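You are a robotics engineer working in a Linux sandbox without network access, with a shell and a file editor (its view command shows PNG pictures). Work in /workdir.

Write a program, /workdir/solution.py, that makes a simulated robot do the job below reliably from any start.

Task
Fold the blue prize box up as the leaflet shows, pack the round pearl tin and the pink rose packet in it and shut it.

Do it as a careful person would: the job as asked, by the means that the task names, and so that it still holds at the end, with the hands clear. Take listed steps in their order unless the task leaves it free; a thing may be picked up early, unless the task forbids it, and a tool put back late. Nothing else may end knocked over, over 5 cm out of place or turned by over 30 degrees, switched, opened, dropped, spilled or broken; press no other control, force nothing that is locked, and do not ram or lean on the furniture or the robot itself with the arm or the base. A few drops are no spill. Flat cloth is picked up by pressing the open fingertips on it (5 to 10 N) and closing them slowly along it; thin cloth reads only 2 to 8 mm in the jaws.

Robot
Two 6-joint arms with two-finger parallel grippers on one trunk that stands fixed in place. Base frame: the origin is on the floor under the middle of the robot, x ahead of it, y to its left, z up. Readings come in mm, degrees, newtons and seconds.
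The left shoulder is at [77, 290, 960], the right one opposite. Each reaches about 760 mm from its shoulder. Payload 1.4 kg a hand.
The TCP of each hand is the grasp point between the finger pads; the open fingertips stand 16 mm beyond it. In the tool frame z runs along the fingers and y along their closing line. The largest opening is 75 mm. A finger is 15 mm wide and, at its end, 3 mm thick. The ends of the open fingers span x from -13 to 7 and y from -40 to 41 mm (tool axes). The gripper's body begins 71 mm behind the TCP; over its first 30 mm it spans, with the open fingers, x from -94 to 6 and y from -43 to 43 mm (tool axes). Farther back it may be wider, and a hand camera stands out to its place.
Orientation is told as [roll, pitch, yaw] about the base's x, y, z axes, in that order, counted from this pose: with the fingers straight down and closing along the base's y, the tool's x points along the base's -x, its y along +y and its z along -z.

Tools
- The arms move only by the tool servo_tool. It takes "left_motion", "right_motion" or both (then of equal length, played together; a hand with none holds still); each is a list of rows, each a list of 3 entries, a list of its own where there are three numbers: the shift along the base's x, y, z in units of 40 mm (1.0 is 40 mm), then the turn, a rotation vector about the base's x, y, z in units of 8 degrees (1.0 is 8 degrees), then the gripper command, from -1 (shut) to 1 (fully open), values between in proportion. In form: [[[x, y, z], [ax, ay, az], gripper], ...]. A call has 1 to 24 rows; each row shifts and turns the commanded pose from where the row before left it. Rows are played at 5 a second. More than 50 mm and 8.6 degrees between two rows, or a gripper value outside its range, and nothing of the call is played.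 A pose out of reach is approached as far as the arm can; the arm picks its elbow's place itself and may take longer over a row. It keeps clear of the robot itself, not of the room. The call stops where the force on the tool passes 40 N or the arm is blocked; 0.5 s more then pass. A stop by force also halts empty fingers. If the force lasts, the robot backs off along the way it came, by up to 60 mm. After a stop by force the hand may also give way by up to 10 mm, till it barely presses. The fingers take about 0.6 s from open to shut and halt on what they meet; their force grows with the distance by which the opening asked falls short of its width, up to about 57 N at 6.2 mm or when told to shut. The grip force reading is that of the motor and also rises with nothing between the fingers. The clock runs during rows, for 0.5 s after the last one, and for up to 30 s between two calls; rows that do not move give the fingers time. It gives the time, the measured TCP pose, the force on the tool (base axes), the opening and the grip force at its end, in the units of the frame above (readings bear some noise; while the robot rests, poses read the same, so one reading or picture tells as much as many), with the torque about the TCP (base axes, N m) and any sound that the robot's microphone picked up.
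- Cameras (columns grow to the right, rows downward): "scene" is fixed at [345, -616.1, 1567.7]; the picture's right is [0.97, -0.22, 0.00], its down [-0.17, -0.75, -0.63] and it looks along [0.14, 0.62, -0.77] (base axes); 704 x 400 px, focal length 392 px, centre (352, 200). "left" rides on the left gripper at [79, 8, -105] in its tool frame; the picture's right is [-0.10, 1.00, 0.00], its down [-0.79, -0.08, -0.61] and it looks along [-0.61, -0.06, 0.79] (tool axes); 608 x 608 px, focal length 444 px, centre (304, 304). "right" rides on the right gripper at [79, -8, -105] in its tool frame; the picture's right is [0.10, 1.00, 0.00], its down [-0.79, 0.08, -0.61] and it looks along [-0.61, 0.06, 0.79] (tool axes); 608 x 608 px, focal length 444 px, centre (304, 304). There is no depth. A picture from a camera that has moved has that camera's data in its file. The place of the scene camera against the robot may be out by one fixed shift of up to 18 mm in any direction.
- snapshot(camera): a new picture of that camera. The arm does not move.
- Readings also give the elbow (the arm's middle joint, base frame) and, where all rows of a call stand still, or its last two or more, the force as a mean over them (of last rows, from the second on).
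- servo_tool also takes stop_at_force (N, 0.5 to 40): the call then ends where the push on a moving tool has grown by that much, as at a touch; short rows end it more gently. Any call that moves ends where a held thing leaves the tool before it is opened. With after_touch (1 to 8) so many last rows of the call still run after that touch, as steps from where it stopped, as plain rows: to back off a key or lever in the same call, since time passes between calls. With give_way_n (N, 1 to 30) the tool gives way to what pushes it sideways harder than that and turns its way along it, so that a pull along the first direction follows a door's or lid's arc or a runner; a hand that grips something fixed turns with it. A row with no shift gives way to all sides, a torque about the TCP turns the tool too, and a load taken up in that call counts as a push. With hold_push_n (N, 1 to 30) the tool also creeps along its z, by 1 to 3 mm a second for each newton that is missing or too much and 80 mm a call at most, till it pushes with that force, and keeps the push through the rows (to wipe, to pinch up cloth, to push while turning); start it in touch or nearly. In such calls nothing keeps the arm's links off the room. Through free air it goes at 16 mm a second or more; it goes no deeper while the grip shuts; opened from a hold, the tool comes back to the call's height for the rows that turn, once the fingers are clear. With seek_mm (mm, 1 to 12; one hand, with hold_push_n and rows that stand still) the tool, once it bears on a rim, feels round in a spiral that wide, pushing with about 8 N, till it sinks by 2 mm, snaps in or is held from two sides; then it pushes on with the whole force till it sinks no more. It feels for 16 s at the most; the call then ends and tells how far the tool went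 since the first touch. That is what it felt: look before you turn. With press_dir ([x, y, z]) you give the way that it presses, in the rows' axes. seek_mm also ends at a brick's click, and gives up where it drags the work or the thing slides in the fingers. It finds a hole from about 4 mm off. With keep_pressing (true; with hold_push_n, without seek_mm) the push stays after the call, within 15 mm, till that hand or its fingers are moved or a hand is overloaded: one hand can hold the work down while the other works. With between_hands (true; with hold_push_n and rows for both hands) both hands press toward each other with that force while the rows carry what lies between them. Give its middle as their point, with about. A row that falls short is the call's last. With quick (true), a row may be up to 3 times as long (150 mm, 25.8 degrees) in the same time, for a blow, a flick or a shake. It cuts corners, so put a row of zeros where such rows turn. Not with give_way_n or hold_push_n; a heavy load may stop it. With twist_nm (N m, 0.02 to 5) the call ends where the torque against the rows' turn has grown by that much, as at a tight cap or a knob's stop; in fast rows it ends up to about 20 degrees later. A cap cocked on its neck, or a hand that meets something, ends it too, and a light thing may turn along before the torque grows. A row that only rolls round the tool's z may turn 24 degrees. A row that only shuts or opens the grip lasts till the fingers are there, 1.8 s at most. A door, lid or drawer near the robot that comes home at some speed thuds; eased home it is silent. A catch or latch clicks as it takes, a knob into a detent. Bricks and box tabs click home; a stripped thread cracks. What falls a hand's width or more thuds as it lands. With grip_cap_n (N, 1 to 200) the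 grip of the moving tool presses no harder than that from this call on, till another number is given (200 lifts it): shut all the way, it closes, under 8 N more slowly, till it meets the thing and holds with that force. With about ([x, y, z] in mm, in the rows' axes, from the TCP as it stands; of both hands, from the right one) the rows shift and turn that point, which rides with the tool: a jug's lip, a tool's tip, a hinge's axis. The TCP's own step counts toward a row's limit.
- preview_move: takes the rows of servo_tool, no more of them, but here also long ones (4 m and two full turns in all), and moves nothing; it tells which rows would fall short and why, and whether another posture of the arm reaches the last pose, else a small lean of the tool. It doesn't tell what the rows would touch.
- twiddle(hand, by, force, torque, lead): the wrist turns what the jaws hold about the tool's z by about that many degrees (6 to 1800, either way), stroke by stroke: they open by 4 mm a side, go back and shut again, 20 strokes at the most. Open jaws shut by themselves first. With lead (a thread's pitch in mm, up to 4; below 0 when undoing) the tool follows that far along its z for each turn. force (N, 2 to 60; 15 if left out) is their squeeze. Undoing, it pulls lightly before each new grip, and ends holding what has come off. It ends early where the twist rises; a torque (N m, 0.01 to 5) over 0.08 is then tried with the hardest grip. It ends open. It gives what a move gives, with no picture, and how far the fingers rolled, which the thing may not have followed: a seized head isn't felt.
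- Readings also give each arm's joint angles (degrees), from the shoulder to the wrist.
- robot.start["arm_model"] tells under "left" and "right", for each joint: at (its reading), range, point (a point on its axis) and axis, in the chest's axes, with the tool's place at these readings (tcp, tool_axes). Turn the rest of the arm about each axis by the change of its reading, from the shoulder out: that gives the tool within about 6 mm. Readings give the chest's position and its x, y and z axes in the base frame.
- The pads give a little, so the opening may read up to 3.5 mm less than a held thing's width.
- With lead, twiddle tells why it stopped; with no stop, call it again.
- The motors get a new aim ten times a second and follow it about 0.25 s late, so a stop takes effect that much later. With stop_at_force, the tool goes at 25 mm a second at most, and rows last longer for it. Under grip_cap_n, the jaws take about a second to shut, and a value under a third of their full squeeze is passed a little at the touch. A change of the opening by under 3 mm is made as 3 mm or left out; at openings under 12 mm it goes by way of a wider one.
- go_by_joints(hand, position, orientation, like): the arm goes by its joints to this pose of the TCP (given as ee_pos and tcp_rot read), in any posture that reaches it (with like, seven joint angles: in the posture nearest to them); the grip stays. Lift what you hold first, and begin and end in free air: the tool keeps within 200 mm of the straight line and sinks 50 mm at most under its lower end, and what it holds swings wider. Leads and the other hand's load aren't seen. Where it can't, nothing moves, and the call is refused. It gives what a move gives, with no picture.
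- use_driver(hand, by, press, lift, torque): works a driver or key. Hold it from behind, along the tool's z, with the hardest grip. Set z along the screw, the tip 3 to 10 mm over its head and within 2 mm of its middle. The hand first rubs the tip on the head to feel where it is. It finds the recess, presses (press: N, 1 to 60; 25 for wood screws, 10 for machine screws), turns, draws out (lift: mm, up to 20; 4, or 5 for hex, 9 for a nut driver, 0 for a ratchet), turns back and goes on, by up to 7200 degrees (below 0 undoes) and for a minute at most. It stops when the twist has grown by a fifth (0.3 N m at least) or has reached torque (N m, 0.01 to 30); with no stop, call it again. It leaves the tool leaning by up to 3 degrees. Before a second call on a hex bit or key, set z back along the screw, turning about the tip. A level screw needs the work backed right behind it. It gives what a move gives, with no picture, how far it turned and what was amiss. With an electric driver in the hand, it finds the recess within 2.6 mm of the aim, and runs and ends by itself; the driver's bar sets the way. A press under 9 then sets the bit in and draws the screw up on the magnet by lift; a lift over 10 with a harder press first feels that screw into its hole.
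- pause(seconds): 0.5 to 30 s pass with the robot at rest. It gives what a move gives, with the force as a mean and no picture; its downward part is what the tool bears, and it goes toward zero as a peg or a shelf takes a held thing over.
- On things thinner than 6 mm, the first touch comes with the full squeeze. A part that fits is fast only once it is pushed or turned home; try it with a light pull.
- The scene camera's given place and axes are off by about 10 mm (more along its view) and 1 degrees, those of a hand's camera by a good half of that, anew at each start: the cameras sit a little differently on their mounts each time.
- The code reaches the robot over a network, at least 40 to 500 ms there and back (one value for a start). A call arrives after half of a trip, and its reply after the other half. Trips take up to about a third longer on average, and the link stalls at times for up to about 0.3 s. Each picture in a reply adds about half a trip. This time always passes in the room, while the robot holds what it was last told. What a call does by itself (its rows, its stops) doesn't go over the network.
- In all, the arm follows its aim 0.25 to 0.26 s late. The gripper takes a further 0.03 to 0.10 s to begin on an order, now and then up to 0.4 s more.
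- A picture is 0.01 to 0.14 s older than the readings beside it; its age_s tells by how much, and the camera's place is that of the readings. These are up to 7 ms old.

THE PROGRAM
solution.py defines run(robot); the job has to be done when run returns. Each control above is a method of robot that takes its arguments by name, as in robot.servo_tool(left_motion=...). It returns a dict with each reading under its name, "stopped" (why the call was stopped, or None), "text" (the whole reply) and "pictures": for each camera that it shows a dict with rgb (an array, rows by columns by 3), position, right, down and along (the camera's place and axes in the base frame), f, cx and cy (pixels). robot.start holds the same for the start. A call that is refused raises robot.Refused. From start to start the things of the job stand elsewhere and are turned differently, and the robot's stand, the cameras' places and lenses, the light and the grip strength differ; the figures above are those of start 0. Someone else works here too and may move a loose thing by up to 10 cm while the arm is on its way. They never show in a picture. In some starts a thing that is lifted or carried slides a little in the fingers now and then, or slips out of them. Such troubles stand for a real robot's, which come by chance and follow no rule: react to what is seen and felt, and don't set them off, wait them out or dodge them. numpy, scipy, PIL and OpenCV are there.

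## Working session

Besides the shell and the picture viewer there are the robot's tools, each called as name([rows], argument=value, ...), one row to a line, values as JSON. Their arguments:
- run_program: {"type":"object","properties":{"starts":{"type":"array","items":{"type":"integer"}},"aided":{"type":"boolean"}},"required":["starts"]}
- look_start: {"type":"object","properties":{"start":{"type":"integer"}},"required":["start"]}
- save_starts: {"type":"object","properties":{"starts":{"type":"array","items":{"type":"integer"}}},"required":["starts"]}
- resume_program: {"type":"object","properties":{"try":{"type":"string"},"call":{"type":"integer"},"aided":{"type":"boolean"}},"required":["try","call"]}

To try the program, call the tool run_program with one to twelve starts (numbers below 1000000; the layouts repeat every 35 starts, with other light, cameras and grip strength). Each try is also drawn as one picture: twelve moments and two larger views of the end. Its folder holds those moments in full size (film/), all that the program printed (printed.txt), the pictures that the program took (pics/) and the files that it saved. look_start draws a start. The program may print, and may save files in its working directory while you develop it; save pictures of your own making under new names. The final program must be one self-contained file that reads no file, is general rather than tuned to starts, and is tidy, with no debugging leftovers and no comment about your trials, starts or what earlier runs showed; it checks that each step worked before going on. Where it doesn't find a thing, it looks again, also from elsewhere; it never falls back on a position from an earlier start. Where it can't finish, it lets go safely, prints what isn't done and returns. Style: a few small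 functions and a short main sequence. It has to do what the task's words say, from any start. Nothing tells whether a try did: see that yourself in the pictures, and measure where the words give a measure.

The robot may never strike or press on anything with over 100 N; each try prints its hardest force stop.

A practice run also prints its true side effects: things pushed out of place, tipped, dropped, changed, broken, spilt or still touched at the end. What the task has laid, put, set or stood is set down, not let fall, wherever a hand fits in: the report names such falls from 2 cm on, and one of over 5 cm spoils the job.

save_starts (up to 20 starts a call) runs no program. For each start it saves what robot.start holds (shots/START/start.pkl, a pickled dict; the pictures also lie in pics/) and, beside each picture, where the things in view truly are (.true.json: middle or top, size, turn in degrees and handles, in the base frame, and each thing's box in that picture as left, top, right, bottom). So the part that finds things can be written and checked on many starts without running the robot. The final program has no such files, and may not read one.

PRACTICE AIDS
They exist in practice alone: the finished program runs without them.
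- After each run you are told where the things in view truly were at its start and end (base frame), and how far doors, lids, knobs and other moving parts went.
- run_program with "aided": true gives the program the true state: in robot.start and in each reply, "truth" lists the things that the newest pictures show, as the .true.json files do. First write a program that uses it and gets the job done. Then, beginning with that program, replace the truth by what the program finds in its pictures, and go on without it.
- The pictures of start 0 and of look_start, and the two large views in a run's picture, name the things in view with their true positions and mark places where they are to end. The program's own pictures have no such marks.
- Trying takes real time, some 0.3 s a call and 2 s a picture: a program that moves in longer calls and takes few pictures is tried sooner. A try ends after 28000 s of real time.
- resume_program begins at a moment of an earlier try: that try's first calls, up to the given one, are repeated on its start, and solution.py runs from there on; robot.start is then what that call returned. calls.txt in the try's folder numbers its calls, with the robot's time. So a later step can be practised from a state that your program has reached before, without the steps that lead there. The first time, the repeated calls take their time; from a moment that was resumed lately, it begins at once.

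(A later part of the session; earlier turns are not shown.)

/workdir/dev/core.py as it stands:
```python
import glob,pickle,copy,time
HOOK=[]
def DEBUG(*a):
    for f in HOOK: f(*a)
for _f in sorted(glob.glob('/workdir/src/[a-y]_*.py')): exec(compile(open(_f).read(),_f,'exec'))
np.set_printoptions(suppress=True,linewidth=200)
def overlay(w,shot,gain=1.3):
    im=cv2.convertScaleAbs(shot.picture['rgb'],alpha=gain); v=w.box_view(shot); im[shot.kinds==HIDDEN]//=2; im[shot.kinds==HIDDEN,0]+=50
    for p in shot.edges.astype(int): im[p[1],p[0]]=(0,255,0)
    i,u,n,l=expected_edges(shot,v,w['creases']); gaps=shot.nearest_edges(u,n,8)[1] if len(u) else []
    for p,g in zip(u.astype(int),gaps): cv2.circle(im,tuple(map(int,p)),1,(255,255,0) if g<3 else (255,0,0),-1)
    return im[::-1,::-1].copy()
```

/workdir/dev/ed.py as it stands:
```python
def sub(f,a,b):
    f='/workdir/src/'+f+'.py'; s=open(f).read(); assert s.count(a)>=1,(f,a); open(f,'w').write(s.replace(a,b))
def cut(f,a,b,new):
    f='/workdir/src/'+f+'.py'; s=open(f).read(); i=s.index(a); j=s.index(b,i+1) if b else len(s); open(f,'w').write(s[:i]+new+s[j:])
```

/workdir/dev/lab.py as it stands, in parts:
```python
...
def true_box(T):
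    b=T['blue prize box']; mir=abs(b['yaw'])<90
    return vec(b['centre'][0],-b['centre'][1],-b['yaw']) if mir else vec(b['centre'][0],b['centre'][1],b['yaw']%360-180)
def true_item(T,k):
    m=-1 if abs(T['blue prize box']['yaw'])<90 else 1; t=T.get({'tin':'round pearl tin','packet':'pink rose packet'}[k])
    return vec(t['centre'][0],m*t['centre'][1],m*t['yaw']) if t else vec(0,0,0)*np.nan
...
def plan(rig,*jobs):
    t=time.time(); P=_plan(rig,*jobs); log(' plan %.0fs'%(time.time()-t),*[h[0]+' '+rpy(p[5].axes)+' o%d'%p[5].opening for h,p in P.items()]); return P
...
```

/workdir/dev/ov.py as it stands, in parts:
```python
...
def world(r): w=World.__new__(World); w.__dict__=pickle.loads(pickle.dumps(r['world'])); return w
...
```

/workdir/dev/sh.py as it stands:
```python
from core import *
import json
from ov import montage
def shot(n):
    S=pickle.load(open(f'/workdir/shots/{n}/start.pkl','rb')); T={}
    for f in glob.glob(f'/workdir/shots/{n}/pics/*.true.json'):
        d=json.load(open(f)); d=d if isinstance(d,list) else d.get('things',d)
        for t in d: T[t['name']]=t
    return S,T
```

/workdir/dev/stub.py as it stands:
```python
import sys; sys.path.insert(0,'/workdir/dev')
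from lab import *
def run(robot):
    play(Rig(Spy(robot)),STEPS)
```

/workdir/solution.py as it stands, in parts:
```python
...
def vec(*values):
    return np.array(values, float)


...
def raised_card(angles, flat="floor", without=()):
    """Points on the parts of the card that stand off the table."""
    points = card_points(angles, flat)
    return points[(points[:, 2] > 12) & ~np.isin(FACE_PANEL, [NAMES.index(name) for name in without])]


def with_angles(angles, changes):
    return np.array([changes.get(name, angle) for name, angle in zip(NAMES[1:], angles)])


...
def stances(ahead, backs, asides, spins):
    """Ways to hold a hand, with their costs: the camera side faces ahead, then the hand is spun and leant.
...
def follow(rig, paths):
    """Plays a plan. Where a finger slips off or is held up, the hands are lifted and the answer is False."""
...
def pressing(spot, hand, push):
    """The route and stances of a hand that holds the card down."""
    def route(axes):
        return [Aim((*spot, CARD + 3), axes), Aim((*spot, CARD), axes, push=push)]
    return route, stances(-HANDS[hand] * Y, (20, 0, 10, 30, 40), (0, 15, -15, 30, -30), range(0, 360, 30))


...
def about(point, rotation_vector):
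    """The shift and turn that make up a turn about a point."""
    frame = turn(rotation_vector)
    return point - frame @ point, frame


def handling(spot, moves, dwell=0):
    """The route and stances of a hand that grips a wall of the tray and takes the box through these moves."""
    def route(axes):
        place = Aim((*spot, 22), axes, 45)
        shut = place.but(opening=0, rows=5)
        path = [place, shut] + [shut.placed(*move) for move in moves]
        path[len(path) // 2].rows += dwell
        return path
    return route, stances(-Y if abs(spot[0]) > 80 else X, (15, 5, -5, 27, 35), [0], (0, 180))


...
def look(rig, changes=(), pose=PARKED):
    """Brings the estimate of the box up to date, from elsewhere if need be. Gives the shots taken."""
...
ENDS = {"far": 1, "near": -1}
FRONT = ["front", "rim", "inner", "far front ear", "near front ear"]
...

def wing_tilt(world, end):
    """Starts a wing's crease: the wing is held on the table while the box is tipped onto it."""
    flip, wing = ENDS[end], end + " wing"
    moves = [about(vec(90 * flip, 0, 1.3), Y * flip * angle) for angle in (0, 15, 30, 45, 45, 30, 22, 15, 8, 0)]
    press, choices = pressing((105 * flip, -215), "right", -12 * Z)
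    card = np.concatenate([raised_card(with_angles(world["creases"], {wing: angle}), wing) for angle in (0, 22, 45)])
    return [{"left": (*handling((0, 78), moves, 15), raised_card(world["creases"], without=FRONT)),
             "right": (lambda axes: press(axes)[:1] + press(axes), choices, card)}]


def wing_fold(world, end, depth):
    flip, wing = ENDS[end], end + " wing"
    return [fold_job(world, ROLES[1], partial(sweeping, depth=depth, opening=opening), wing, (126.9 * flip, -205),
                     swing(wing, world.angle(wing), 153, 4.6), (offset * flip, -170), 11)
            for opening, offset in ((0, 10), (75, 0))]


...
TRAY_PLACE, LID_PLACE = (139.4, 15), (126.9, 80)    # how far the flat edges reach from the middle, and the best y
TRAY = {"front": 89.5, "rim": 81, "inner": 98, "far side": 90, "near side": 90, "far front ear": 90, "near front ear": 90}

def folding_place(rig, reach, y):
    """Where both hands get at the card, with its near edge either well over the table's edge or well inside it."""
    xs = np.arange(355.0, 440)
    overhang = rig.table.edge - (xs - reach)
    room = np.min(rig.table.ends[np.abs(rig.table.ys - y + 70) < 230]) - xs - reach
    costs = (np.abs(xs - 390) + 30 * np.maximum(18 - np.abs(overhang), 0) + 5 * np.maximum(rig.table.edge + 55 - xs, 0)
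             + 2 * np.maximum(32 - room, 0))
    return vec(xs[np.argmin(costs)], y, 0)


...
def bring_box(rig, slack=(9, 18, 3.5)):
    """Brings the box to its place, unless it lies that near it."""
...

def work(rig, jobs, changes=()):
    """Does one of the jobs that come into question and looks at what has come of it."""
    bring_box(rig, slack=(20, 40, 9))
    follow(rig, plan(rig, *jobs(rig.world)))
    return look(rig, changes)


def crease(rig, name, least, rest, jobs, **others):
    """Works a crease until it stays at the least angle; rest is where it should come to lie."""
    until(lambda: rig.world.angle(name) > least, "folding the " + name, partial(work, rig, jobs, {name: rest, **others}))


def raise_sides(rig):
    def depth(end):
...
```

```bash
cd /workdir/dev; python - <<'EOF'
from ed import *
sub('g_fold','def handling(spot, moves, dwell=0):','def handling(spot, moves, dwell=0, cost=0):')
sub('g_fold','''    return route, stances(-Y if abs(spot[0]) > 80 else X, (15, 5, -5, 27, 35), [0], (0, 180))''','''    choices = stances(-Y if abs(spot[0]) > 80 else X, (15, 5, -5, -15, 27, 35, 42), [0], (0, 180))
    return route, [(cost + extra, axes) for extra, axes in choices]''')
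cut('i_jobs','def wing_tilt','def wing_fold','''def wing_tilt(world, end):
    """Starts a wing's crease: the wing is held on the table while the box is tipped onto it."""
    flip, wing = ENDS[end], end + " wing"

    def tipping(top):
        angles = 0, 17, 34, top, top, 34, 24, 15, 8, 0
        return handling((0, 78), [about(vec(90 * flip, 0, 1.3), Y * flip * angle) for angle in angles], 15, (51 - top) / 3)
    press, choices = pressing((105 * flip, -215), "right", -12 * Z)
    card = np.concatenate([raised_card(with_angles(world["creases"], {wing: angle}), wing) for angle in (0, 22, 45)])
    return [{"left": (*tipping(top), raised_card(world["creases"], without=FRONT)),
             "right": (lambda axes: press(axes)[:1] + press(axes), choices, card)} for top in (51, 45)]


''')
cut('k_main','def work(','def crease(','''def work(rig, jobs, changes=()):
    """Does one of the jobs that come into question and looks at what has come of it.
    If the hands cannot get at the box, it is moved towards the place that suits them best."""
    bring_box(rig, slack=(20, 40, 9))
    try:
        follow(rig, plan(rig, *jobs(rig.world)))
    except Failed:
        rig.place[0] += np.clip(BEST_X - rig.place[0], -8, 8)
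        bring_box(rig, slack=(7, 14, 3))
    look(rig, changes)


''')
sub('k_main','np.abs(xs - 390)','np.abs(xs - BEST_X)')
sub('k_main','TRAY = {','BEST_X = 390\nTRAY = {')
EOF
cat > freeze.sh <<'EOF'
#!/bin/bash
# freeze.sh [stub]: solution.py = logging stub on a frozen copy of src
cd /workdir; rm -rf frozen; cp -r src frozen
(echo "import os; os.environ['SRC']='/workdir/frozen'"; cat ${1:-dev/stub.py}) > solution.py
EOF
sed -i "s#glob.glob('/workdir/src/\[a-y\]_\*.py')#glob.glob(os.environ.get('SRC','/workdir/src')+'/[a-y]_*.py')#; s/^import glob,/import os,glob,/" core.py; head -5 core.py; bash freeze.sh; cd ..; python -c "import solution"; cd dev; python - <<'EOF'
import sh,numpy as np
from lab import *
for n in range(35):
    T=sh.shot(n)[1]; print(n,true_box(T).round(),true_item(T,'tin').round()[:2],true_item(T,'packet').round(),end=' | ' if n%2==0 else '\n')
EOF
```

```text
import os,glob,pickle,copy,time
HOOK=[]
def DEBUG(*a):
    for f in HOOK: f(*a)
for _f in sorted(glob.glob(os.environ.get('SRC','/workdir/src')+'/[a-y]_*.py')): exec(compile(open(_f).read(),_f,'exec'))
0 [510.  30.  14.] [532. 319.] [ 463. -365. -173.] | 1 [383. -78. -29.] [453. 231.] [ 453. -501.  139.]
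2 [ 470. -106.   -3.] [621. 237.] [ 664. -393.  -22.] | 3 [419.  14.  -7.] [435. 370.] [ 495. -351. -138.]
4 [330. -57.   2.] [327. 187.] [ 402. -496.  110.] | 5 [317. -15.  -4.] [344. 264.] [nan nan nan]
6 [426.  33. -23.] [nan nan] [ 572. -250.  158.] | 7 [472. 150.  20.] [ 508. -340.] [642. 406. -95.]
8 [ 492. -114.    1.] [446. 141.] [ 598. -521.   -9.] | 9 [413.  -5. -28.] [ 596. -328.] [465. 373. 134.]
10 [405. -90.   1.] [398. 238.] [ 374. -522.  -18.] | 11 [ 502. -171.   -6.] [447. 175.] [ 619. -505.    9.]
12 [505. 108.  15.] [ 565. -336.] [ 591.  391. -118.] | 13 [426. 100.  -7.] [486. 336.] [ 449. -298.   44.]
14 [479.   1.  17.] [628. 170.] [ 505. -481. -101.] | 15 [461. -76.   5.] [360. 229.] [ 588. -475.  -86.]
16 [475. -70. -15.] [627. 237.] [ 514. -497.  119.] | 17 [440. -26.  11.] [566. 342.] [ 544. -440. -129.]
18 [478.   3.   6.] [646. 338.] [ 621. -415.  -64.] | 19 [ 514. -109.  -18.] [587. 134.] [ 547. -498.   -5.]
20 [339. 128.  -4.] [ 480. -308.] [ 369.  413. -138.] | 21 [385.  18.  -2.] [346. 346.] [ 316. -407.  105.]
22 [464.  49.   8.] [453. 352.] [ 585. -325.   -4.] | 23 [359.  52.   7.] [468. 332.] [ 343. -402.  167.]
24 [355.  84.   5.] [ 452. -384.] [451. 356. 157.] | 25 [498.  20.  -2.] [503. 288.] [ 545. -378.  153.]
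26 [374. -16. -11.] [560. 267.] [ 480. -440.  -77.] | 27 [367. 124.   6.] [520. 323.] [ 367. -340.  148.]
28 [478. -30.  21.] [520. 243.] [ 620. -405.   24.] | 29 [418.  34.  -3.] [476. 351.] [ 565. -345. -153.]
30 [452.  53.   7.] [632. 272.] [ 384. -359.  114.] | 31 [424.  22. -26.] [500. 328.] [ 529. -280.   49.]
32 [496. -16. -10.] [407. 246.] [ 597. -380.  169.] | 33 [353.  15.   0.] [407. 306.] [ 373. -380.   72.]
34 [448. -17. -25.] [636. 218.] [ 471. -374. -153.] | 
```

run_program(starts=[0,1,2,4,6,7,8,9], aided=true)

```text
start 0: the program ran to its end; ended at 575 s after 289 calls; force stops 0; side effects: none; picture: runs/075_start0/film.png
truly, at the start (base frame, mm): blue prize box middle [510.0, 30.0, 751.0], turned -166.0 degrees; round pearl tin middle [532.0, 319.0, 760.0], turned -54.0 degrees; blue prize box inside top [511.0, 28.0, 753.0], turned -166.0 degrees; pink rose packet middle [463.0, -365.0, 760.0], turned -173.0 degrees; blue prize box right front ear middle [372.0, 105.0, 751.0], turned to -0.0 degrees (shut 90.0, open 0.0); blue prize box right back ear middle [425.0, -101.0, 751.0], turned to 0.0 degrees (shut 90.0, open 0.0); blue prize box right side middle [398.0, 1.0, 751.0], turned to 0.0 degrees (shut 90.0, open 0.0); blue prize box right lid wing middle [460.0, -199.0, 751.0], turned to 0.0 degrees (shut 90.0, open 0.0); blue prize box inner wall middle [470.0, 185.0, 751.0], turned to 0.0 degrees (shut 90.0, open 0.0); blue prize box wall top middle [477.0, 159.0, 751.0], turned to -0.0 degrees (shut 90.0, open 0.0); blue prize box front wall middle [484.0, 133.0, 751.0], turned to -0.0 degrees (shut 90.0, open 0.0); blue prize box back wall middle [537.0, -72.0, 751.0], turned to -0.0 degrees (shut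 90.0, open 0.0); blue prize box lid middle [562.0, -170.0, 751.0], turned to 0.0 degrees (shut 90.0, open 0.0); blue prize box left front ear middle [595.0, 163.0, 751.0], turned to -0.0 degrees (shut 90.0, open 0.0); blue prize box lid flap middle [586.0, -263.0, 751.0], turned to 0.0 degrees (shut 90.0, open 0.0); blue prize box left side middle [622.0, 59.0, 751.0], turned to 0.0 degrees (shut 90.0, open 0.0)
truly, at the end (base frame, mm): blue prize box middle [396.0, 9.0, 751.0], turned 175.0 degrees; round pearl tin middle [532.0, 319.0, 760.0], turned -54.0 degrees; blue prize box inside top [396.0, 7.0, 753.0], turned 175.0 degrees; pink rose packet middle [463.0, -365.0, 760.0], turned -173.0 degrees; blue prize box lid flap middle [371.0, -292.0, 752.0], turned to 0.4 degrees (shut 90.0, open 0.0); blue prize box lid middle [379.0, -197.0, 751.0], turned to -0.0 degrees (shut 90.0, open 0.0); blue prize box wall top middle [405.0, 119.0, 793.0], turned to 39.3 degrees (shut 90.0, open 0.0); blue prize box right lid wing middle [273.0, -191.0, 752.0], turned to 0.2 degrees (shut 90.0, open 0.0); blue prize box inner wall middle [404.0, 97.0, 804.0], turned to 68.1 degrees (shut 90.0, open 0.0); blue prize box right front ear middle [336.0, 93.0, 780.0], turned to 88.0 degrees (shut 90.0, open 0.0); blue prize box left lid wing middle [484.0, -209.0, 752.0], turned to 1.0 degrees (shut 90.0, open 0.0); blue prize box front wall middle [404.0, 105.0, 771.0], turned to 52.2 degrees (shut 90.0, open 0.0); blue prize box left front ear middle [470.0, 83.0, 780.0], turned to 86.0 degrees (shut 90.0, open 0.0); blue prize box right back ear middle [319.0, -72.0, 779.0], turned to 71.5 degrees (shut 90.0, open 0.0); blue prize box back wall middle [387.0, -97.0, 751.0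], turned to 0.0 degrees (shut 90.0, open 0.0); blue prize box left back ear middle [459.0, -77.0, 780.0], turned to 85.5 degrees (shut 90.0, open 0.0)
truly, parts that move: blue prize box right front ear turns from 90 (shut) to 0 (open) degrees: -0 at the start, -4.9 to 162.6 on the way, 88 at the end; blue prize box right back ear turns from 90 (shut) to 0 (open) degrees: 0 at the start, -4.8 to 152.9 on the way, 71.5 at the end; blue prize box right side turns from 90 (shut) to 0 (open) degrees: 0 at the start, -0.8 to 136.9 on the way, 80.3 at the end; blue prize box right lid wing turns from 90 (shut) to 0 (open) degrees: 0 at the start, 0 to 0.2 on the way, 0.2 at the end; blue prize box inner wall turns from 90 (shut) to 0 (open) degrees: 0 at the start, 0 to 117.4 on the way, 68.1 at the end; blue prize box wall top turns from 90 (shut) to 0 (open) degrees: -0 at the start, -0 to 71 on the way, 39.3 at the end; blue prize box front wall turns from 90 (shut) to 0 (open) degrees: -0 at the start, -2.2 to 90.6 on the way, 52.2 at the end; blue prize box back wall turns from 90 (shut) to 0 (open) degrees: -0 at the start, -1.7 to 13.8 on the way, 0 at the end

start 1: the program ran to its end; ended at 141 s after 77 calls; force stops 2, the hardest at 40 N; side effects: none; picture: runs/075_start1/film.png
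truly, at the start (base frame, mm): blue prize box middle [383.0, -78.0, 751.0], turned 151.0 degrees; round pearl tin middle [453.0, 231.0, 760.0], turned -177.0 degrees; blue prize box inside top [383.0, -80.0, 753.0], turned 151.0 degrees; pink rose packet middle [453.0, -501.0, 760.0], turned 139.0 degrees; blue prize box back wall middle [332.0, -171.0, 751.0], turned to -0.0 degrees (shut 90.0, open 0.0); blue prize box lid middle [284.0, -259.0, 751.0], turned to -0.0 degrees (shut 90.0, open 0.0); blue prize box right back ear middle [232.0, -115.0, 751.0], turned to 0.0 degrees (shut 90.0, open 0.0); blue prize box right lid wing middle [190.0, -211.0, 751.0], turned to 0.0 degrees (shut 90.0, open 0.0); blue prize box left back ear middle [434.0, -226.0, 751.0], turned to 0.0 degrees (shut 90.0, open 0.0); blue prize box left lid wing middle [375.0, -313.0, 751.0], turned to 0.0 degrees (shut 90.0, open 0.0); blue prize box right side middle [282.0, -22.0, 751.0], turned to 0.0 degrees (shut 90.0, open 0.0); blue prize box lid flap middle [237.0, -343.0, 751.0], turned to 0.0 degrees (shut 90.0, open 0.0); blue prize box left side middle [485.0, -134.0, 751.0], turned to 0.0 degrees (shut 90.0, open 0.0); blue prize box front wall middle [435.0, 14.0, 751.0], turned to -0.0 degrees (shut 90.0, open 0.0); blue prize box right front ear middle [334.0, 72.0, 751.0], turned to -0.0 degrees (shut 90.0, open 0.0); blue prize box wall top middle [448.0, 38.0, 751.0], turned to -0.0 degrees (shut 90.0, open 0.0)
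truly, at the end (base frame, mm): blue prize box middle [404.0, 18.0, 752.0], turned 178.0 degrees; round pearl tin middle [459.0, 297.0, 760.0], turned -177.0 degrees; blue prize box inside top [404.0, 17.0, 753.0], turned 178.0 degrees; pink rose packet middle [453.0, -501.0, 760.0], turned 139.0 degrees; blue prize box lid flap middle [394.0, -284.0, 752.0], turned to 0.5 degrees (shut 90.0, open 0.0); blue prize box lid middle [397.0, -188.0, 751.0], turned to 0.0 degrees (shut 90.0, open 0.0); blue prize box right lid wing middle [292.0, -187.0, 752.0], turned to 0.7 degrees (shut 90.0, open 0.0); blue prize box inner wall middle [410.0, 178.0, 752.0], turned to 0.4 degrees (shut 90.0, open 0.0); blue prize box wall top middle [409.0, 152.0, 752.0], turned to 0.3 degrees (shut 90.0, open 0.0); blue prize box left lid wing middle [503.0, -194.0, 752.0], turned to 0.5 degrees (shut 90.0, open 0.0); blue prize box right front ear middle [292.0, 130.0, 752.0], turned to 0.1 degrees (shut 90.0, open 0.0); blue prize box front wall middle [408.0, 124.0, 752.0], turned to 0.0 degrees (shut 90.0, open 0.0); blue prize box back wall middle [401.0, -87.0, 752.0], turned to -0.0 degrees (shut 90.0, open 0.0); blue prize box right back ear middle [285.0, -83.0, 752.0], turned to 0.0 degrees (shut 90.0, open 0.0); blue prize box left back ear middle [516.0, -91.0, 752.0], turned to 0.0 degrees (shut 90.0, open 0.0); blue prize box left front ear middle [523.0, 122.0, 752.0], turned to 0.1 degrees (shut 90.0, open 0.0)
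truly, parts that move: blue prize box back wall turns from 90 (shut) to 0 (open) degrees: -0 at the start, -0.2 to -0 on the way, -0 at the end; blue prize box lid turns from 90 (shut) to 0 (open) degrees: -0 at the start, -0 to 0.1 on the way, 0 at the end; blue prize box right back ear turns from 90 (shut) to 0 (open) degrees: 0 at the start, 0 to 0 on the way, 0 at the end; blue prize box right lid wing turns from 90 (shut) to 0 (open) degrees: 0 at the start, 0 to 0.7 on the way, 0.7 at the end; blue prize box left back ear turns from 90 (shut) to 0 (open) degrees: 0 at the start, 0 to 0 on the way, 0 at the end; blue prize box left lid wing turns from 90 (shut) to 0 (open) degrees: 0 at the start, 0 to 0.5 on the way, 0.5 at the end; blue prize box right side turns from 90 (shut) to 0 (open) degrees: 0 at the start, 0 to 0.2 on the way, 0.2 at the end; blue prize box lid flap turns from 90 (shut) to 0 (open) degrees: 0 at the start, 0 to 0.5 on the way, 0.5 at the end

start 2: the program ran to its end; ended at 162 s after 80 calls; force stops 0; side effects: none; picture: runs/075_start2/film.png
truly, at the start (base frame, mm): blue prize box middle [470.0, -106.0, 751.0], turned 177.0 degrees; round pearl tin middle [621.0, 237.0, 760.0], turned -172.0 degrees; blue prize box inside top [470.0, -108.0, 753.0], turned 177.0 degrees; pink rose packet middle [664.0, -393.0, 760.0], turned -22.0 degrees; blue prize box right lid wing middle [355.0, -310.0, 751.0], turned to 0.0 degrees (shut 90.0, open 0.0); blue prize box lid flap middle [456.0, -408.0, 751.0], turned to 0.0 degrees (shut 90.0, open 0.0); blue prize box lid middle [461.0, -312.0, 751.0], turned to 0.0 degrees (shut 90.0, open 0.0); blue prize box right back ear middle [350.0, -206.0, 751.0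], turned to 0.0 degrees (shut 90.0, open 0.0); blue prize box back wall middle [466.0, -212.0, 751.0], turned to -0.0 degrees (shut 90.0, open 0.0); blue prize box left lid wing middle [566.0, -320.0, 751.0], turned to 0.0 degrees (shut 90.0, open 0.0)
truly, at the end (base frame, mm): blue prize box middle [399.0, 9.0, 751.0], turned 180.0 degrees; round pearl tin middle [621.0, 237.0, 760.0], turned -172.0 degrees; blue prize box inside top [399.0, 8.0, 753.0], turned 180.0 degrees; pink rose packet middle [664.0, -393.0, 760.0], turned -22.0 degrees; blue prize box lid flap middle [397.0, -293.0, 752.0], turned to 0.2 degrees (shut 90.0, open 0.0); blue prize box left lid wing middle [503.0, -201.0, 752.0], turned to 1.4 degrees (shut 90.0, open 0.0); blue prize box lid middle [398.0, -197.0, 751.0], turned to 0.0 degrees (shut 90.0, open 0.0); blue prize box inner wall middle [400.0, 169.0, 753.0], turned to 0.0 degrees (shut 90.0, open 0.0); blue prize box right lid wing middle [292.0, -199.0, 752.0], turned to 0.2 degrees (shut 90.0, open 0.0); blue prize box left back ear middle [513.0, -97.0, 758.0], turned to 0.1 degrees (shut 90.0, open 0.0); blue prize box wall top middle [400.0, 142.0, 752.0], turned to -0.1 degrees (shut 90.0, open 0.0); blue prize box back wall middle [399.0, -96.0, 751.0], turned to -0.0 degrees (shut 90.0, open 0.0); blue prize box front wall middle [400.0, 115.0, 752.0], turned to 0.9 degrees (shut 90.0, open 0.0); blue prize box left front ear middle [514.0, 116.0, 759.0], turned to 1.3 degrees (shut 90.0, open 0.0); blue prize box right back ear middle [283.0, -95.0, 752.0], turned to 0.0 degrees (shut 90.0, open 0.0); blue prize box right front ear middle [284.0, 117.0, 752.0], turned to 0.0 degrees (shut 90.0, open 0.0)
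truly, parts that move: blue prize box right lid wing turns from 90 (shut) to 0 (open) degrees: 0 at the start, 0 to 0.2 on the way, 0.2 at the end; blue prize box lid flap turns from 90 (shut) to 0 (open) degrees: 0 at the start, 0 to 0.2 on the way, 0.2 at the end; blue prize box lid turns from 90 (shut) to 0 (open) degrees: 0 at the start, -0.1 to 3.2 on the way, 0 at the end; blue prize box right back ear turns from 90 (shut) to 0 (open) degrees: 0 at the start, 0 to 0 on the way, 0 at the end; blue prize box back wall turns from 90 (shut) to 0 (open) degrees: -0 at the start, -0 to 7.8 on the way, -0 at the end; blue prize box left lid wing turns from 90 (shut) to 0 (open) degrees: 0 at the start, 0 to 1.4 on the way, 1.4 at the end; blue prize box right side turns from 90 (shut) to 0 (open) degrees: 0 at the start, 0 to 6.5 on the way, 1.3 at the end; blue prize box left back ear turns from 90 (shut) to 0 (open) degrees: 0 at the start, 0 to 0.1 on the way, 0.1 at the end

start 4: the program ran to its end; ended at 542 s after 284 calls; force stops 0; side effects: none; picture: runs/075_start4/film.png
truly, at the start (base frame, mm): blue prize box middle [330.0, -57.0, 751.0], turned -178.0 degrees; round pearl tin middle [327.0, 187.0, 760.0], turned 16.0 degrees; blue prize box inside top [330.0, -59.0, 753.0], turned -178.0 degrees; pink rose packet middle [402.0, -496.0, 760.0], turned 110.0 degrees; blue prize box lid flap middle [339.0, -360.0, 751.0], turned to 0.0 degrees (shut 90.0, open 0.0); blue prize box front wall middle [327.0, 48.0, 751.0], turned to -0.0 degrees (shut 90.0, open 0.0); blue prize box lid middle [336.0, -264.0, 751.0], turned to 0.0 degrees (shut 90.0, open 0.0); blue prize box right front ear middle [212.0, 47.0, 751.0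], turned to -0.0 degrees (shut 90.0, open 0.0); blue prize box wall top middle [326.0, 76.0, 751.0], turned to -0.0 degrees (shut 90.0, open 0.0); blue prize box right side middle [214.0, -61.0, 751.0], turned to 0.0 degrees (shut 90.0, open 0.0); blue prize box inner wall middle [326.0, 103.0, 751.0], turned to 0.0 degrees (shut 90.0, open 0.0); blue prize box left lid wing middle [441.0, -264.0, 751.0], turned to 0.0 degrees (shut 90.0, open 0.0); blue prize box right lid wing middle [231.0, -270.0, 751.0], turned to 0.0 degrees (shut 90.0, open 0.0); blue prize box back wall middle [333.0, -163.0, 751.0], turned to -0.0 degrees (shut 90.0, open 0.0); blue prize box left front ear middle [443.0, 53.0, 751.0], turned to -0.0 degrees (shut 90.0, open 0.0); blue prize box left side middle [446.0, -54.0, 751.0], turned to 0.0 degrees (shut 90.0, open 0.0)
truly, at the end (base frame, mm): blue prize box middle [383.0, 4.0, 751.0], turned -178.0 degrees; round pearl tin middle [319.0, 288.0, 760.0], turned 16.0 degrees; blue prize box inside top [383.0, 2.0, 753.0], turned -178.0 degrees; pink rose packet middle [402.0, -496.0, 760.0], turned 110.0 degrees; blue prize box lid flap middle [394.0, -298.0, 752.0], turned to 0.2 degrees (shut 90.0, open 0.0); blue prize box lid middle [391.0, -202.0, 751.0], turned to 0.0 degrees (shut 90.0, open 0.0); blue prize box right lid wing middle [285.0, -209.0, 752.0], turned to 1.2 degrees (shut 90.0, open 0.0); blue prize box wall top middle [379.0, 115.0, 793.0], turned to 38.7 degrees (shut 90.0, open 0.0); blue prize box inner wall middle [380.0, 93.0, 805.0], turned to 67.9 degrees (shut 90.0, open 0.0); blue prize box left lid wing middle [496.0, -201.0, 752.0], turned to 1.1 degrees (shut 90.0, open 0.0); blue prize box front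 wall middle [380.0, 100.0, 771.0], turned to 52.1 degrees (shut 90.0, open 0.0); blue prize box right front ear middle [314.0, 81.0, 780.0], turned to 86.8 degrees (shut 90.0, open 0.0); blue prize box back wall middle [387.0, -102.0, 751.0], turned to -0.0 degrees (shut 90.0, open 0.0); blue prize box right back ear middle [317.0, -77.0, 780.0], turned to 89.1 degrees (shut 90.0, open 0.0); blue prize box left front ear middle [448.0, 87.0, 780.0], turned to 84.8 degrees (shut 90.0, open 0.0); blue prize box left back ear middle [456.0, -74.0, 780.0], turned to 84.2 degrees (shut 90.0, open 0.0)
truly, parts that move: blue prize box lid flap turns from 90 (shut) to 0 (open) degrees: 0 at the start, 0 to 0.2 on the way, 0.2 at the end; blue prize box front wall turns from 90 (shut) to 0 (open) degrees: -0 at the start, -0.1 to 90.6 on the way, 52.1 at the end; blue prize box lid turns from 90 (shut) to 0 (open) degrees: 0 at the start, -0.4 to 5.7 on the way, 0 at the end; blue prize box right front ear turns from 90 (shut) to 0 (open) degrees: -0 at the start, -4.5 to 155.9 on the way, 86.8 at the end; blue prize box wall top turns from 90 (shut) to 0 (open) degrees: -0 at the start, -0.2 to 71 on the way, 38.7 at the end; blue prize box right side turns from 90 (shut) to 0 (open) degrees: 0 at the start, 0 to 136.6 on the way, 80.2 at the end; blue prize box inner wall turns from 90 (shut) to 0 (open) degrees: 0 at the start, 0 to 117.2 on the way, 67.9 at the end; blue prize box left lid wing turns from 90 (shut) to 0 (open) degrees: 0 at the start, 0 to 1.4 on the way, 1.1 at the end

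start 6: the program ran to its end; ended at 505 s after 254 calls; force stops 0; side effects: none; picture: runs/075_start6/film.png
truly, at the start (base frame, mm): blue prize box middle [426.0, 33.0, 751.0], turned 157.0 degrees; blue prize box inside top [425.0, 31.0, 753.0], turned 157.0 degrees; pink rose packet middle [572.0, -250.0, 760.0], turned 158.0 degrees; blue prize box back wall middle [384.0, -65.0, 751.0], turned to -0.0 degrees (shut 90.0, open 0.0); blue prize box lid middle [345.0, -157.0, 751.0], turned to -0.0 degrees (shut 90.0, open 0.0); blue prize box right lid wing middle [247.0, -118.0, 751.0], turned to 0.0 degrees (shut 90.0, open 0.0); blue prize box right back ear middle [278.0, -19.0, 751.0], turned to 0.0 degrees (shut 90.0, open 0.0); blue prize box lid flap middle [307.0, -245.0, 751.0], turned to 0.0 degrees (shut 90.0, open 0.0); blue prize box left lid wing middle [441.0, -201.0, 751.0], turned to 0.0 degrees (shut 90.0, open 0.0); blue prize box right side middle [319.0, 78.0, 751.0], turned to 0.0 degrees (shut 90.0, open 0.0); blue prize box left back ear middle [491.0, -109.0, 751.0], turned to 0.0 degrees (shut 90.0, open 0.0); blue prize box left side middle [532.0, -13.0, 751.0], turned to 0.0 degrees (shut 90.0, open 0.0); blue prize box front wall middle [467.0, 130.0, 751.0], turned to -0.0 degrees (shut 90.0, open 0.0); blue prize box right front ear middle [362.0, 177.0, 751.0], turned to -0.0 degrees (shut 90.0, open 0.0); blue prize box wall top middle [478.0, 155.0, 751.0], turned to -0.0 degrees (shut 90.0, open 0.0); blue prize box left front ear middle [574.0, 86.0, 751.0], turned to -0.0 degrees (shut 90.0, open 0.0)
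truly, at the end (base frame, mm): blue prize box middle [403.0, 1.0, 751.0], turned 176.0 degrees; round pearl tin middle [474.0, 305.0, 760.0], turned -132.0 degrees; blue prize box inside top [403.0, -1.0, 753.0], turned 176.0 degrees; pink rose packet middle [542.0, -350.0, 760.0], turned 157.0 degrees; blue prize box lid flap middle [384.0, -301.0, 752.0], turned to 0.2 degrees (shut 90.0, open 0.0); blue prize box lid middle [390.0, -205.0, 751.0], turned to -0.0 degrees (shut 90.0, open 0.0); blue prize box right lid wing middle [285.0, -201.0, 752.0], turned to 0.3 degrees (shut 90.0, open 0.0); blue prize box wall top middle [410.0, 112.0, 793.0], turned to 39.6 degrees (shut 90.0, open 0.0); blue prize box inner wall middle [409.0, 90.0, 805.0], turned to 65.4 degrees (shut 90.0, open 0.0); blue prize box left lid wing middle [495.0, -214.0, 752.0], turned to 1.2 degrees (shut 90.0, open 0.0); blue prize box right front ear middle [342.0, 85.0, 780.0], turned to 86.0 degrees (shut 90.0, open 0.0); blue prize box front wall middle [409.0, 97.0, 771.0], turned to 52.1 degrees (shut 90.0, open 0.0); blue prize box back wall middle [397.0, -104.0, 751.0], turned to 0.0 degrees (shut 90.0, open 0.0); blue prize box right back ear middle [329.0, -75.0, 780.0], turned to 85.3 degrees (shut 90.0, open 0.0); blue prize box left front ear middle [475.0, 77.0, 780.0], turned to 85.0 degrees (shut 90.0, open 0.0); blue prize box left back ear middle [467.0, -83.0, 780.0], turned to 86.0 degrees (shut 90.0, open 0.0)
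truly, parts that move: blue prize box back wall turns from 90 (shut) to 0 (open) degrees: -0 at the start, -1.3 to 15 on the way, 0 at the end; blue prize box lid turns from 90 (shut) to 0 (open) degrees: -0 at the start, -0.4 to 6.4 on the way, -0 at the end; blue prize box right lid wing turns from 90 (shut) to 0 (open) degrees: 0 at the start, 0 to 0.3 on the way, 0.3 at the end; blue prize box right back ear turns from 90 (shut) to 0 (open) degrees: 0 at the start, -5.1 to 149 on the way, 85.3 at the end; blue prize box lid flap turns from 90 (shut) to 0 (open) degrees: 0 at the start, 0 to 0.2 on the way, 0.2 at the end; blue prize box left lid wing turns from 90 (shut) to 0 (open) degrees: 0 at the start, 0 to 6.3 on the way, 1.2 at the end; blue prize box right side turns from 90 (shut) to 0 (open) degrees: 0 at the start, -1.1 to 137 on the way, 80.5 at the end; blue prize box left back ear turns from 90 (shut) to 0 (open) degrees: 0 at the start, -1.9 to 150 on the way, 86 at the end

start 7: the program ran to its end; ended at 794 s after 354 calls; force stops 0; side effects: none; picture: runs/075_start7/film.png
truly, at the start (base frame, mm): blue prize box middle [472.0, -150.0, 752.0], turned -20.0 degrees; round pearl tin middle [508.0, 340.0, 760.0], turned -49.0 degrees; blue prize box inside top [472.0, -148.0, 753.0], turned -20.0 degrees; pink rose packet middle [642.0, -406.0, 760.0], turned 95.0 degrees; blue prize box inner wall middle [416.0, -300.0, 751.0], turned to 0.0 degrees (shut 90.0, open 0.0); blue prize box wall top middle [425.0, -275.0, 752.0], turned to 0.0 degrees (shut 90.0, open 0.0); blue prize box left front ear middle [326.0, -210.0, 752.0], turned to 0.0 degrees (shut 90.0, open 0.0); blue prize box front wall middle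 [435.0, -249.0, 752.0], turned to 0.0 degrees (shut 90.0, open 0.0); blue prize box left lid wing middle [446.0, 83.0, 751.0], turned to 0.0 degrees (shut 90.0, open 0.0); cotton craft rag middle [628.0, -672.0, 951.0], its own corners [[742.0, -562.0, 951.0], [524.0, -556.0, 951.0], [518.0, -776.0, 951.0], [735.0, -782.0, 951.0]], 100% lying open; blue prize box right front ear middle [543.0, -291.0, 752.0], turned to -0.0 degrees (shut 90.0, open 0.0)
truly, at the end (base frame, mm): blue prize box middle [388.0, -84.0, 751.0], turned 0.0 degrees; blue prize box wall top middle [388.0, -163.0, 800.0], turned to 81.4 degrees (shut 90.0, open 0.0); blue prize box front wall middle [388.0, -166.0, 776.0], turned to 89.5 degrees (shut 90.0, open 0.0); blue prize box inner wall middle [388.0, -159.0, 777.0], turned to 97.6 degrees (shut 90.0, open 0.0); blue prize box lid flap middle [388.0, -154.0, 778.0], turned to 86.4 degrees (shut 90.0, open 0.0); blue prize box lid middle [388.0, -77.0, 798.0], turned to 93.3 degrees (shut 90.0, open 0.0); blue prize box left side middle [296.0, -85.0, 776.0], turned to 89.4 degrees (shut 90.0, open 0.0); blue prize box right side middle [479.0, -83.0, 776.0], turned to 89.3 degrees (shut 90.0, open 0.0); blue prize box back wall middle [387.0, -1.0, 776.0], turned to 87.5 degrees (shut 90.0, open 0.0)
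truly, parts that move: blue prize box inner wall turns from 90 (shut) to 0 (open) degrees: 0 at the start, 0 to 101 on the way, 97.6 at the end; blue prize box wall top turns from 90 (shut) to 0 (open) degrees: 0 at the start, 0 to 97.7 on the way, 81.4 at the end; blue prize box left front ear turns from 90 (shut) to 0 (open) degrees: 0 at the start, -2.9 to 153.2 on the way, 89.6 at the end; blue prize box front wall turns from 90 (shut) to 0 (open) degrees: 0 at the start, 0 to 90.9 on the way, 89.5 at the end; blue prize box left lid wing turns from 90 (shut) to 0 (open) degrees: 0 at the start, -0.1 to 164.7 on the way, 96.8 at the end; blue prize box right front ear turns from 90 (shut) to 0 (open) degrees: -0 at the start, -1.9 to 150.1 on the way, 89.6 at the end; blue prize box left side turns from 90 (shut) to 0 (open) degrees: 0 at the start, -1.2 to 135.9 on the way, 89.4 at the end; blue prize box right side turns from 90 (shut) to 0 (open) degrees: 0 at the start, 0 to 135.3 on the way, 89.3 at the end

start 8: the program ran to its end; ended at 573 s after 261 calls; force stops 0; side effects: none; picture: runs/075_start8/film.png
truly, at the start (base frame, mm): blue prize box middle [492.0, -114.0, 751.0], turned -179.0 degrees; round pearl tin middle [446.0, 141.0, 760.0], turned 119.0 degrees; blue prize box inside top [492.0, -116.0, 753.0], turned -179.0 degrees; pink rose packet middle [598.0, -521.0, 760.0], turned -9.0 degrees; blue prize box right back ear middle [378.0, -221.0, 751.0], turned to 0.0 degrees (shut 90.0, open 0.0); blue prize box right lid wing middle [389.0, -325.0, 751.0], turned to 0.0 degrees (shut 90.0, open 0.0); blue prize box right side middle [376.0, -116.0, 751.0], turned to 0.0 degrees (shut 90.0, open 0.0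); blue prize box back wall middle [493.0, -220.0, 751.0], turned to -0.0 degrees (shut 90.0, open 0.0); blue prize box lid middle [495.0, -321.0, 751.0], turned to 0.0 degrees (shut 90.0, open 0.0); blue prize box right front ear middle [375.0, -8.0, 751.0], turned to -0.0 degrees (shut 90.0, open 0.0); blue prize box lid flap middle [496.0, -417.0, 751.0], turned to 0.0 degrees (shut 90.0, open 0.0); blue prize box front wall middle [491.0, -9.0, 751.0], turned to -0.0 degrees (shut 90.0, open 0.0); blue prize box left back ear middle [609.0, -218.0, 751.0], turned to 0.0 degrees (shut 90.0, open 0.0); blue prize box left lid wing middle [600.0, -322.0, 751.0], turned to 0.0 degrees (shut 90.0, open 0.0); blue prize box wall top middle [490.0, 19.0, 751.0], turned to -0.0 degrees (shut 90.0, open 0.0); blue prize box left side middle [608.0, -113.0, 751.0], turned to 0.0 degrees (shut 90.0, open 0.0)
truly, at the end (base frame, mm): blue prize box middle [362.0, 14.0, 751.0], turned 176.0 degrees; round pearl tin middle [527.0, 248.0, 760.0], turned 119.0 degrees; blue prize box inside top [362.0, 12.0, 753.0], turned 176.0 degrees; pink rose packet middle [598.0, -521.0, 760.0], turned -9.0 degrees; blue prize box lid flap middle [339.0, -287.0, 752.0], turned to 0.3 degrees (shut 90.0, open 0.0); blue prize box lid middle [347.0, -192.0, 752.0], turned to -0.6 degrees (shut 90.0, open 0.0); blue prize box left lid wing middle [451.0, -203.0, 752.0], turned to 1.0 degrees (shut 90.0, open 0.0); blue prize box inner wall middle [375.0, 174.0, 752.0], turned to -0.0 degrees (shut 90.0, open 0.0); blue prize box right lid wing middle [241.0, -187.0, 752.0], turned to 0.3 degrees (shut 90.0, open 0.0); blue prize box wall top middle [373.0, 147.0, 752.0], turned to 0.4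 degrees (shut 90.0, open 0.0); blue prize box right front ear middle [301.0, 96.0, 780.0], turned to 92.0 degrees (shut 90.0, open 0.0); blue prize box front wall middle [370.0, 119.0, 752.0], turned to -0.0 degrees (shut 90.0, open 0.0); blue prize box back wall middle [354.0, -92.0, 752.0], turned to 0.5 degrees (shut 90.0, open 0.0); blue prize box left front ear middle [436.0, 90.0, 780.0], turned to 84.2 degrees (shut 90.0, open 0.0); blue prize box left back ear middle [425.0, -71.0, 780.0], turned to 85.5 degrees (shut 90.0, open 0.0); blue prize box right back ear middle [287.0, -57.0, 780.0], turned to 93.1 degrees (shut 90.0, open 0.0)
truly, parts that move: blue prize box right back ear turns from 90 (shut) to 0 (open) degrees: 0 at the start, -4.2 to 161.4 on the way, 93.1 at the end; blue prize box right lid wing turns from 90 (shut) to 0 (open) degrees: 0 at the start, 0 to 0.3 on the way, 0.3 at the end; blue prize box right side turns from 90 (shut) to 0 (open) degrees: 0 at the start, -1.7 to 136.6 on the way, 79.7 at the end; blue prize box back wall turns from 90 (shut) to 0 (open) degrees: -0 at the start, -0.1 to 15.4 on the way, 0.5 at the end; blue prize box lid turns from 90 (shut) to 0 (open) degrees: 0 at the start, -0.9 to 6.2 on the way, -0.6 at the end; blue prize box right front ear turns from 90 (shut) to 0 (open) degrees: -0 at the start, -4.3 to 164.5 on the way, 92 at the end; blue prize box lid flap turns from 90 (shut) to 0 (open) degrees: 0 at the start, 0 to 0.3 on the way, 0.3 at the end; blue prize box front wall turns from 90 (shut) to 0 (open) degrees: -0 at the start, -0.3 to 1.2 on the way, -0 at the end

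start 9: the program ran to its end; ended at 614 s after 353 calls; force stops 0; side effects: none; picture: runs/075_start9/film.png
truly, at the start (base frame, mm): blue prize box middle [413.0, 5.0, 751.0], turned 28.0 degrees; round pearl tin middle [596.0, 328.0, 760.0], turned -4.0 degrees; blue prize box inside top [412.0, 6.0, 753.0], turned 28.0 degrees; pink rose packet middle [465.0, -373.0, 760.0], turned -134.0 degrees; blue prize box left front ear middle [360.0, -144.0, 751.0], turned to -0.0 degrees (shut 90.0, open 0.0); blue prize box left side middle [310.0, -48.0, 751.0], turned to 0.0 degrees (shut 90.0, open 0.0); blue prize box front wall middle [462.0, -89.0, 751.0], turned to -0.0 degrees (shut 90.0, open 0.0); blue prize box wall top middle [474.0, -113.0, 751.0], turned to -0.0 degrees (shut 90.0, open 0.0); blue prize box left back ear middle [262.0, 45.0, 751.0], turned to 0.0 degrees (shut 90.0, open 0.0); blue prize box inner wall middle [487.0, -137.0, 751.0], turned to -0.0 degrees (shut 90.0, open 0.0); blue prize box lid flap middle [273.0, 273.0, 751.0], turned to 0.0 degrees (shut 90.0, open 0.0); blue prize box back wall middle [364.0, 99.0, 751.0], turned to -0.0 degrees (shut 90.0, open 0.0); blue prize box right front ear middle [565.0, -37.0, 751.0], turned to -0.0 degrees (shut 90.0, open 0.0); blue prize box right side middle [515.0, 58.0, 751.0], turned to 0.0 degrees (shut 90.0, open 0.0); blue prize box left lid wing middle [223.0, 142.0, 751.0], turned to 0.0 degrees (shut 90.0, open 0.0); blue prize box right lid wing middle [410.0, 239.0, 751.0], turned to 0.0 degrees (shut 90.0, open 0.0)
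truly, at the end (base frame, mm): blue prize box middle [393.0, 10.0, 751.0], turned 10.0 degrees; round pearl tin middle [596.0, 328.0, 760.0], turned -4.0 degrees; blue prize box inside top [393.0, 11.0, 753.0], turned 10.0 degrees; pink rose packet middle [465.0, -373.0, 760.0], turned -134.0 degrees; blue prize box lid flap middle [342.0, 308.0, 752.0], turned to 0.6 degrees (shut 90.0, open 0.0); blue prize box lid middle [359.0, 213.0, 751.0], turned to -0.0 degrees (shut 90.0, open 0.0); blue prize box right lid wing middle [462.0, 234.0, 752.0], turned to 1.0 degrees (shut 90.0, open 0.0); blue prize box left lid wing middle [254.0, 199.0, 752.0], turned to 1.1 degrees (shut 90.0, open 0.0); blue prize box wall top middle [412.0, -99.0, 793.0], turned to 39.0 degrees (shut 90.0, open 0.0); blue prize box inner wall middle [408.0, -77.0, 804.0], turned to 69.2 degrees (shut 90.0, open 0.0); blue prize box left front ear middle [340.0, -81.0, 780.0], turned to 86.2 degrees (shut 90.0, open 0.0); blue prize box back wall middle [375.0, 114.0, 751.0], turned to -0.0 degrees (shut 90.0, open 0.0); blue prize box left back ear middle [309.0, 83.0, 780.0], turned to 71.9 degrees (shut 90.0, open 0.0); blue prize box right back ear middle [448.0, 101.0, 780.0], turned to 85.0 degrees (shut 90.0, open 0.0); blue prize box front wall middle [409.0, -85.0, 771.0], turned to 52.5 degrees (shut 90.0, open 0.0); blue prize box right front ear middle [473.0, -60.0, 780.0], turned to 82.5 degrees (shut 90.0, open 0.0)
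truly, parts that move: blue prize box left front ear turns from 90 (shut) to 0 (open) degrees: -0 at the start, -1.6 to 153.7 on the way, 86.2 at the end; blue prize box left side turns from 90 (shut) to 0 (open) degrees: 0 at the start, 0 to 135.1 on the way, 79.4 at the end; blue prize box front wall turns from 90 (shut) to 0 (open) degrees: -0 at the start, -0 to 90.8 on the way, 52.5 at the end; blue prize box wall top turns from 90 (shut) to 0 (open) degrees: -0 at the start, -0 to 71.2 on the way, 39 at the end; blue prize box left back ear turns from 90 (shut) to 0 (open) degrees: 0 at the start, -1.6 to 146.5 on the way, 71.9 at the end; blue prize box inner wall turns from 90 (shut) to 0 (open) degrees: -0 at the start, -0 to 118.9 on the way, 69.2 at the end; blue prize box lid flap turns from 90 (shut) to 0 (open) degrees: 0 at the start, 0 to 0.6 on the way, 0.6 at the end; blue prize box back wall turns from 90 (shut) to 0 (open) degrees: -0 at the start, -1.3 to 13.2 on the way, -0 at the end
```

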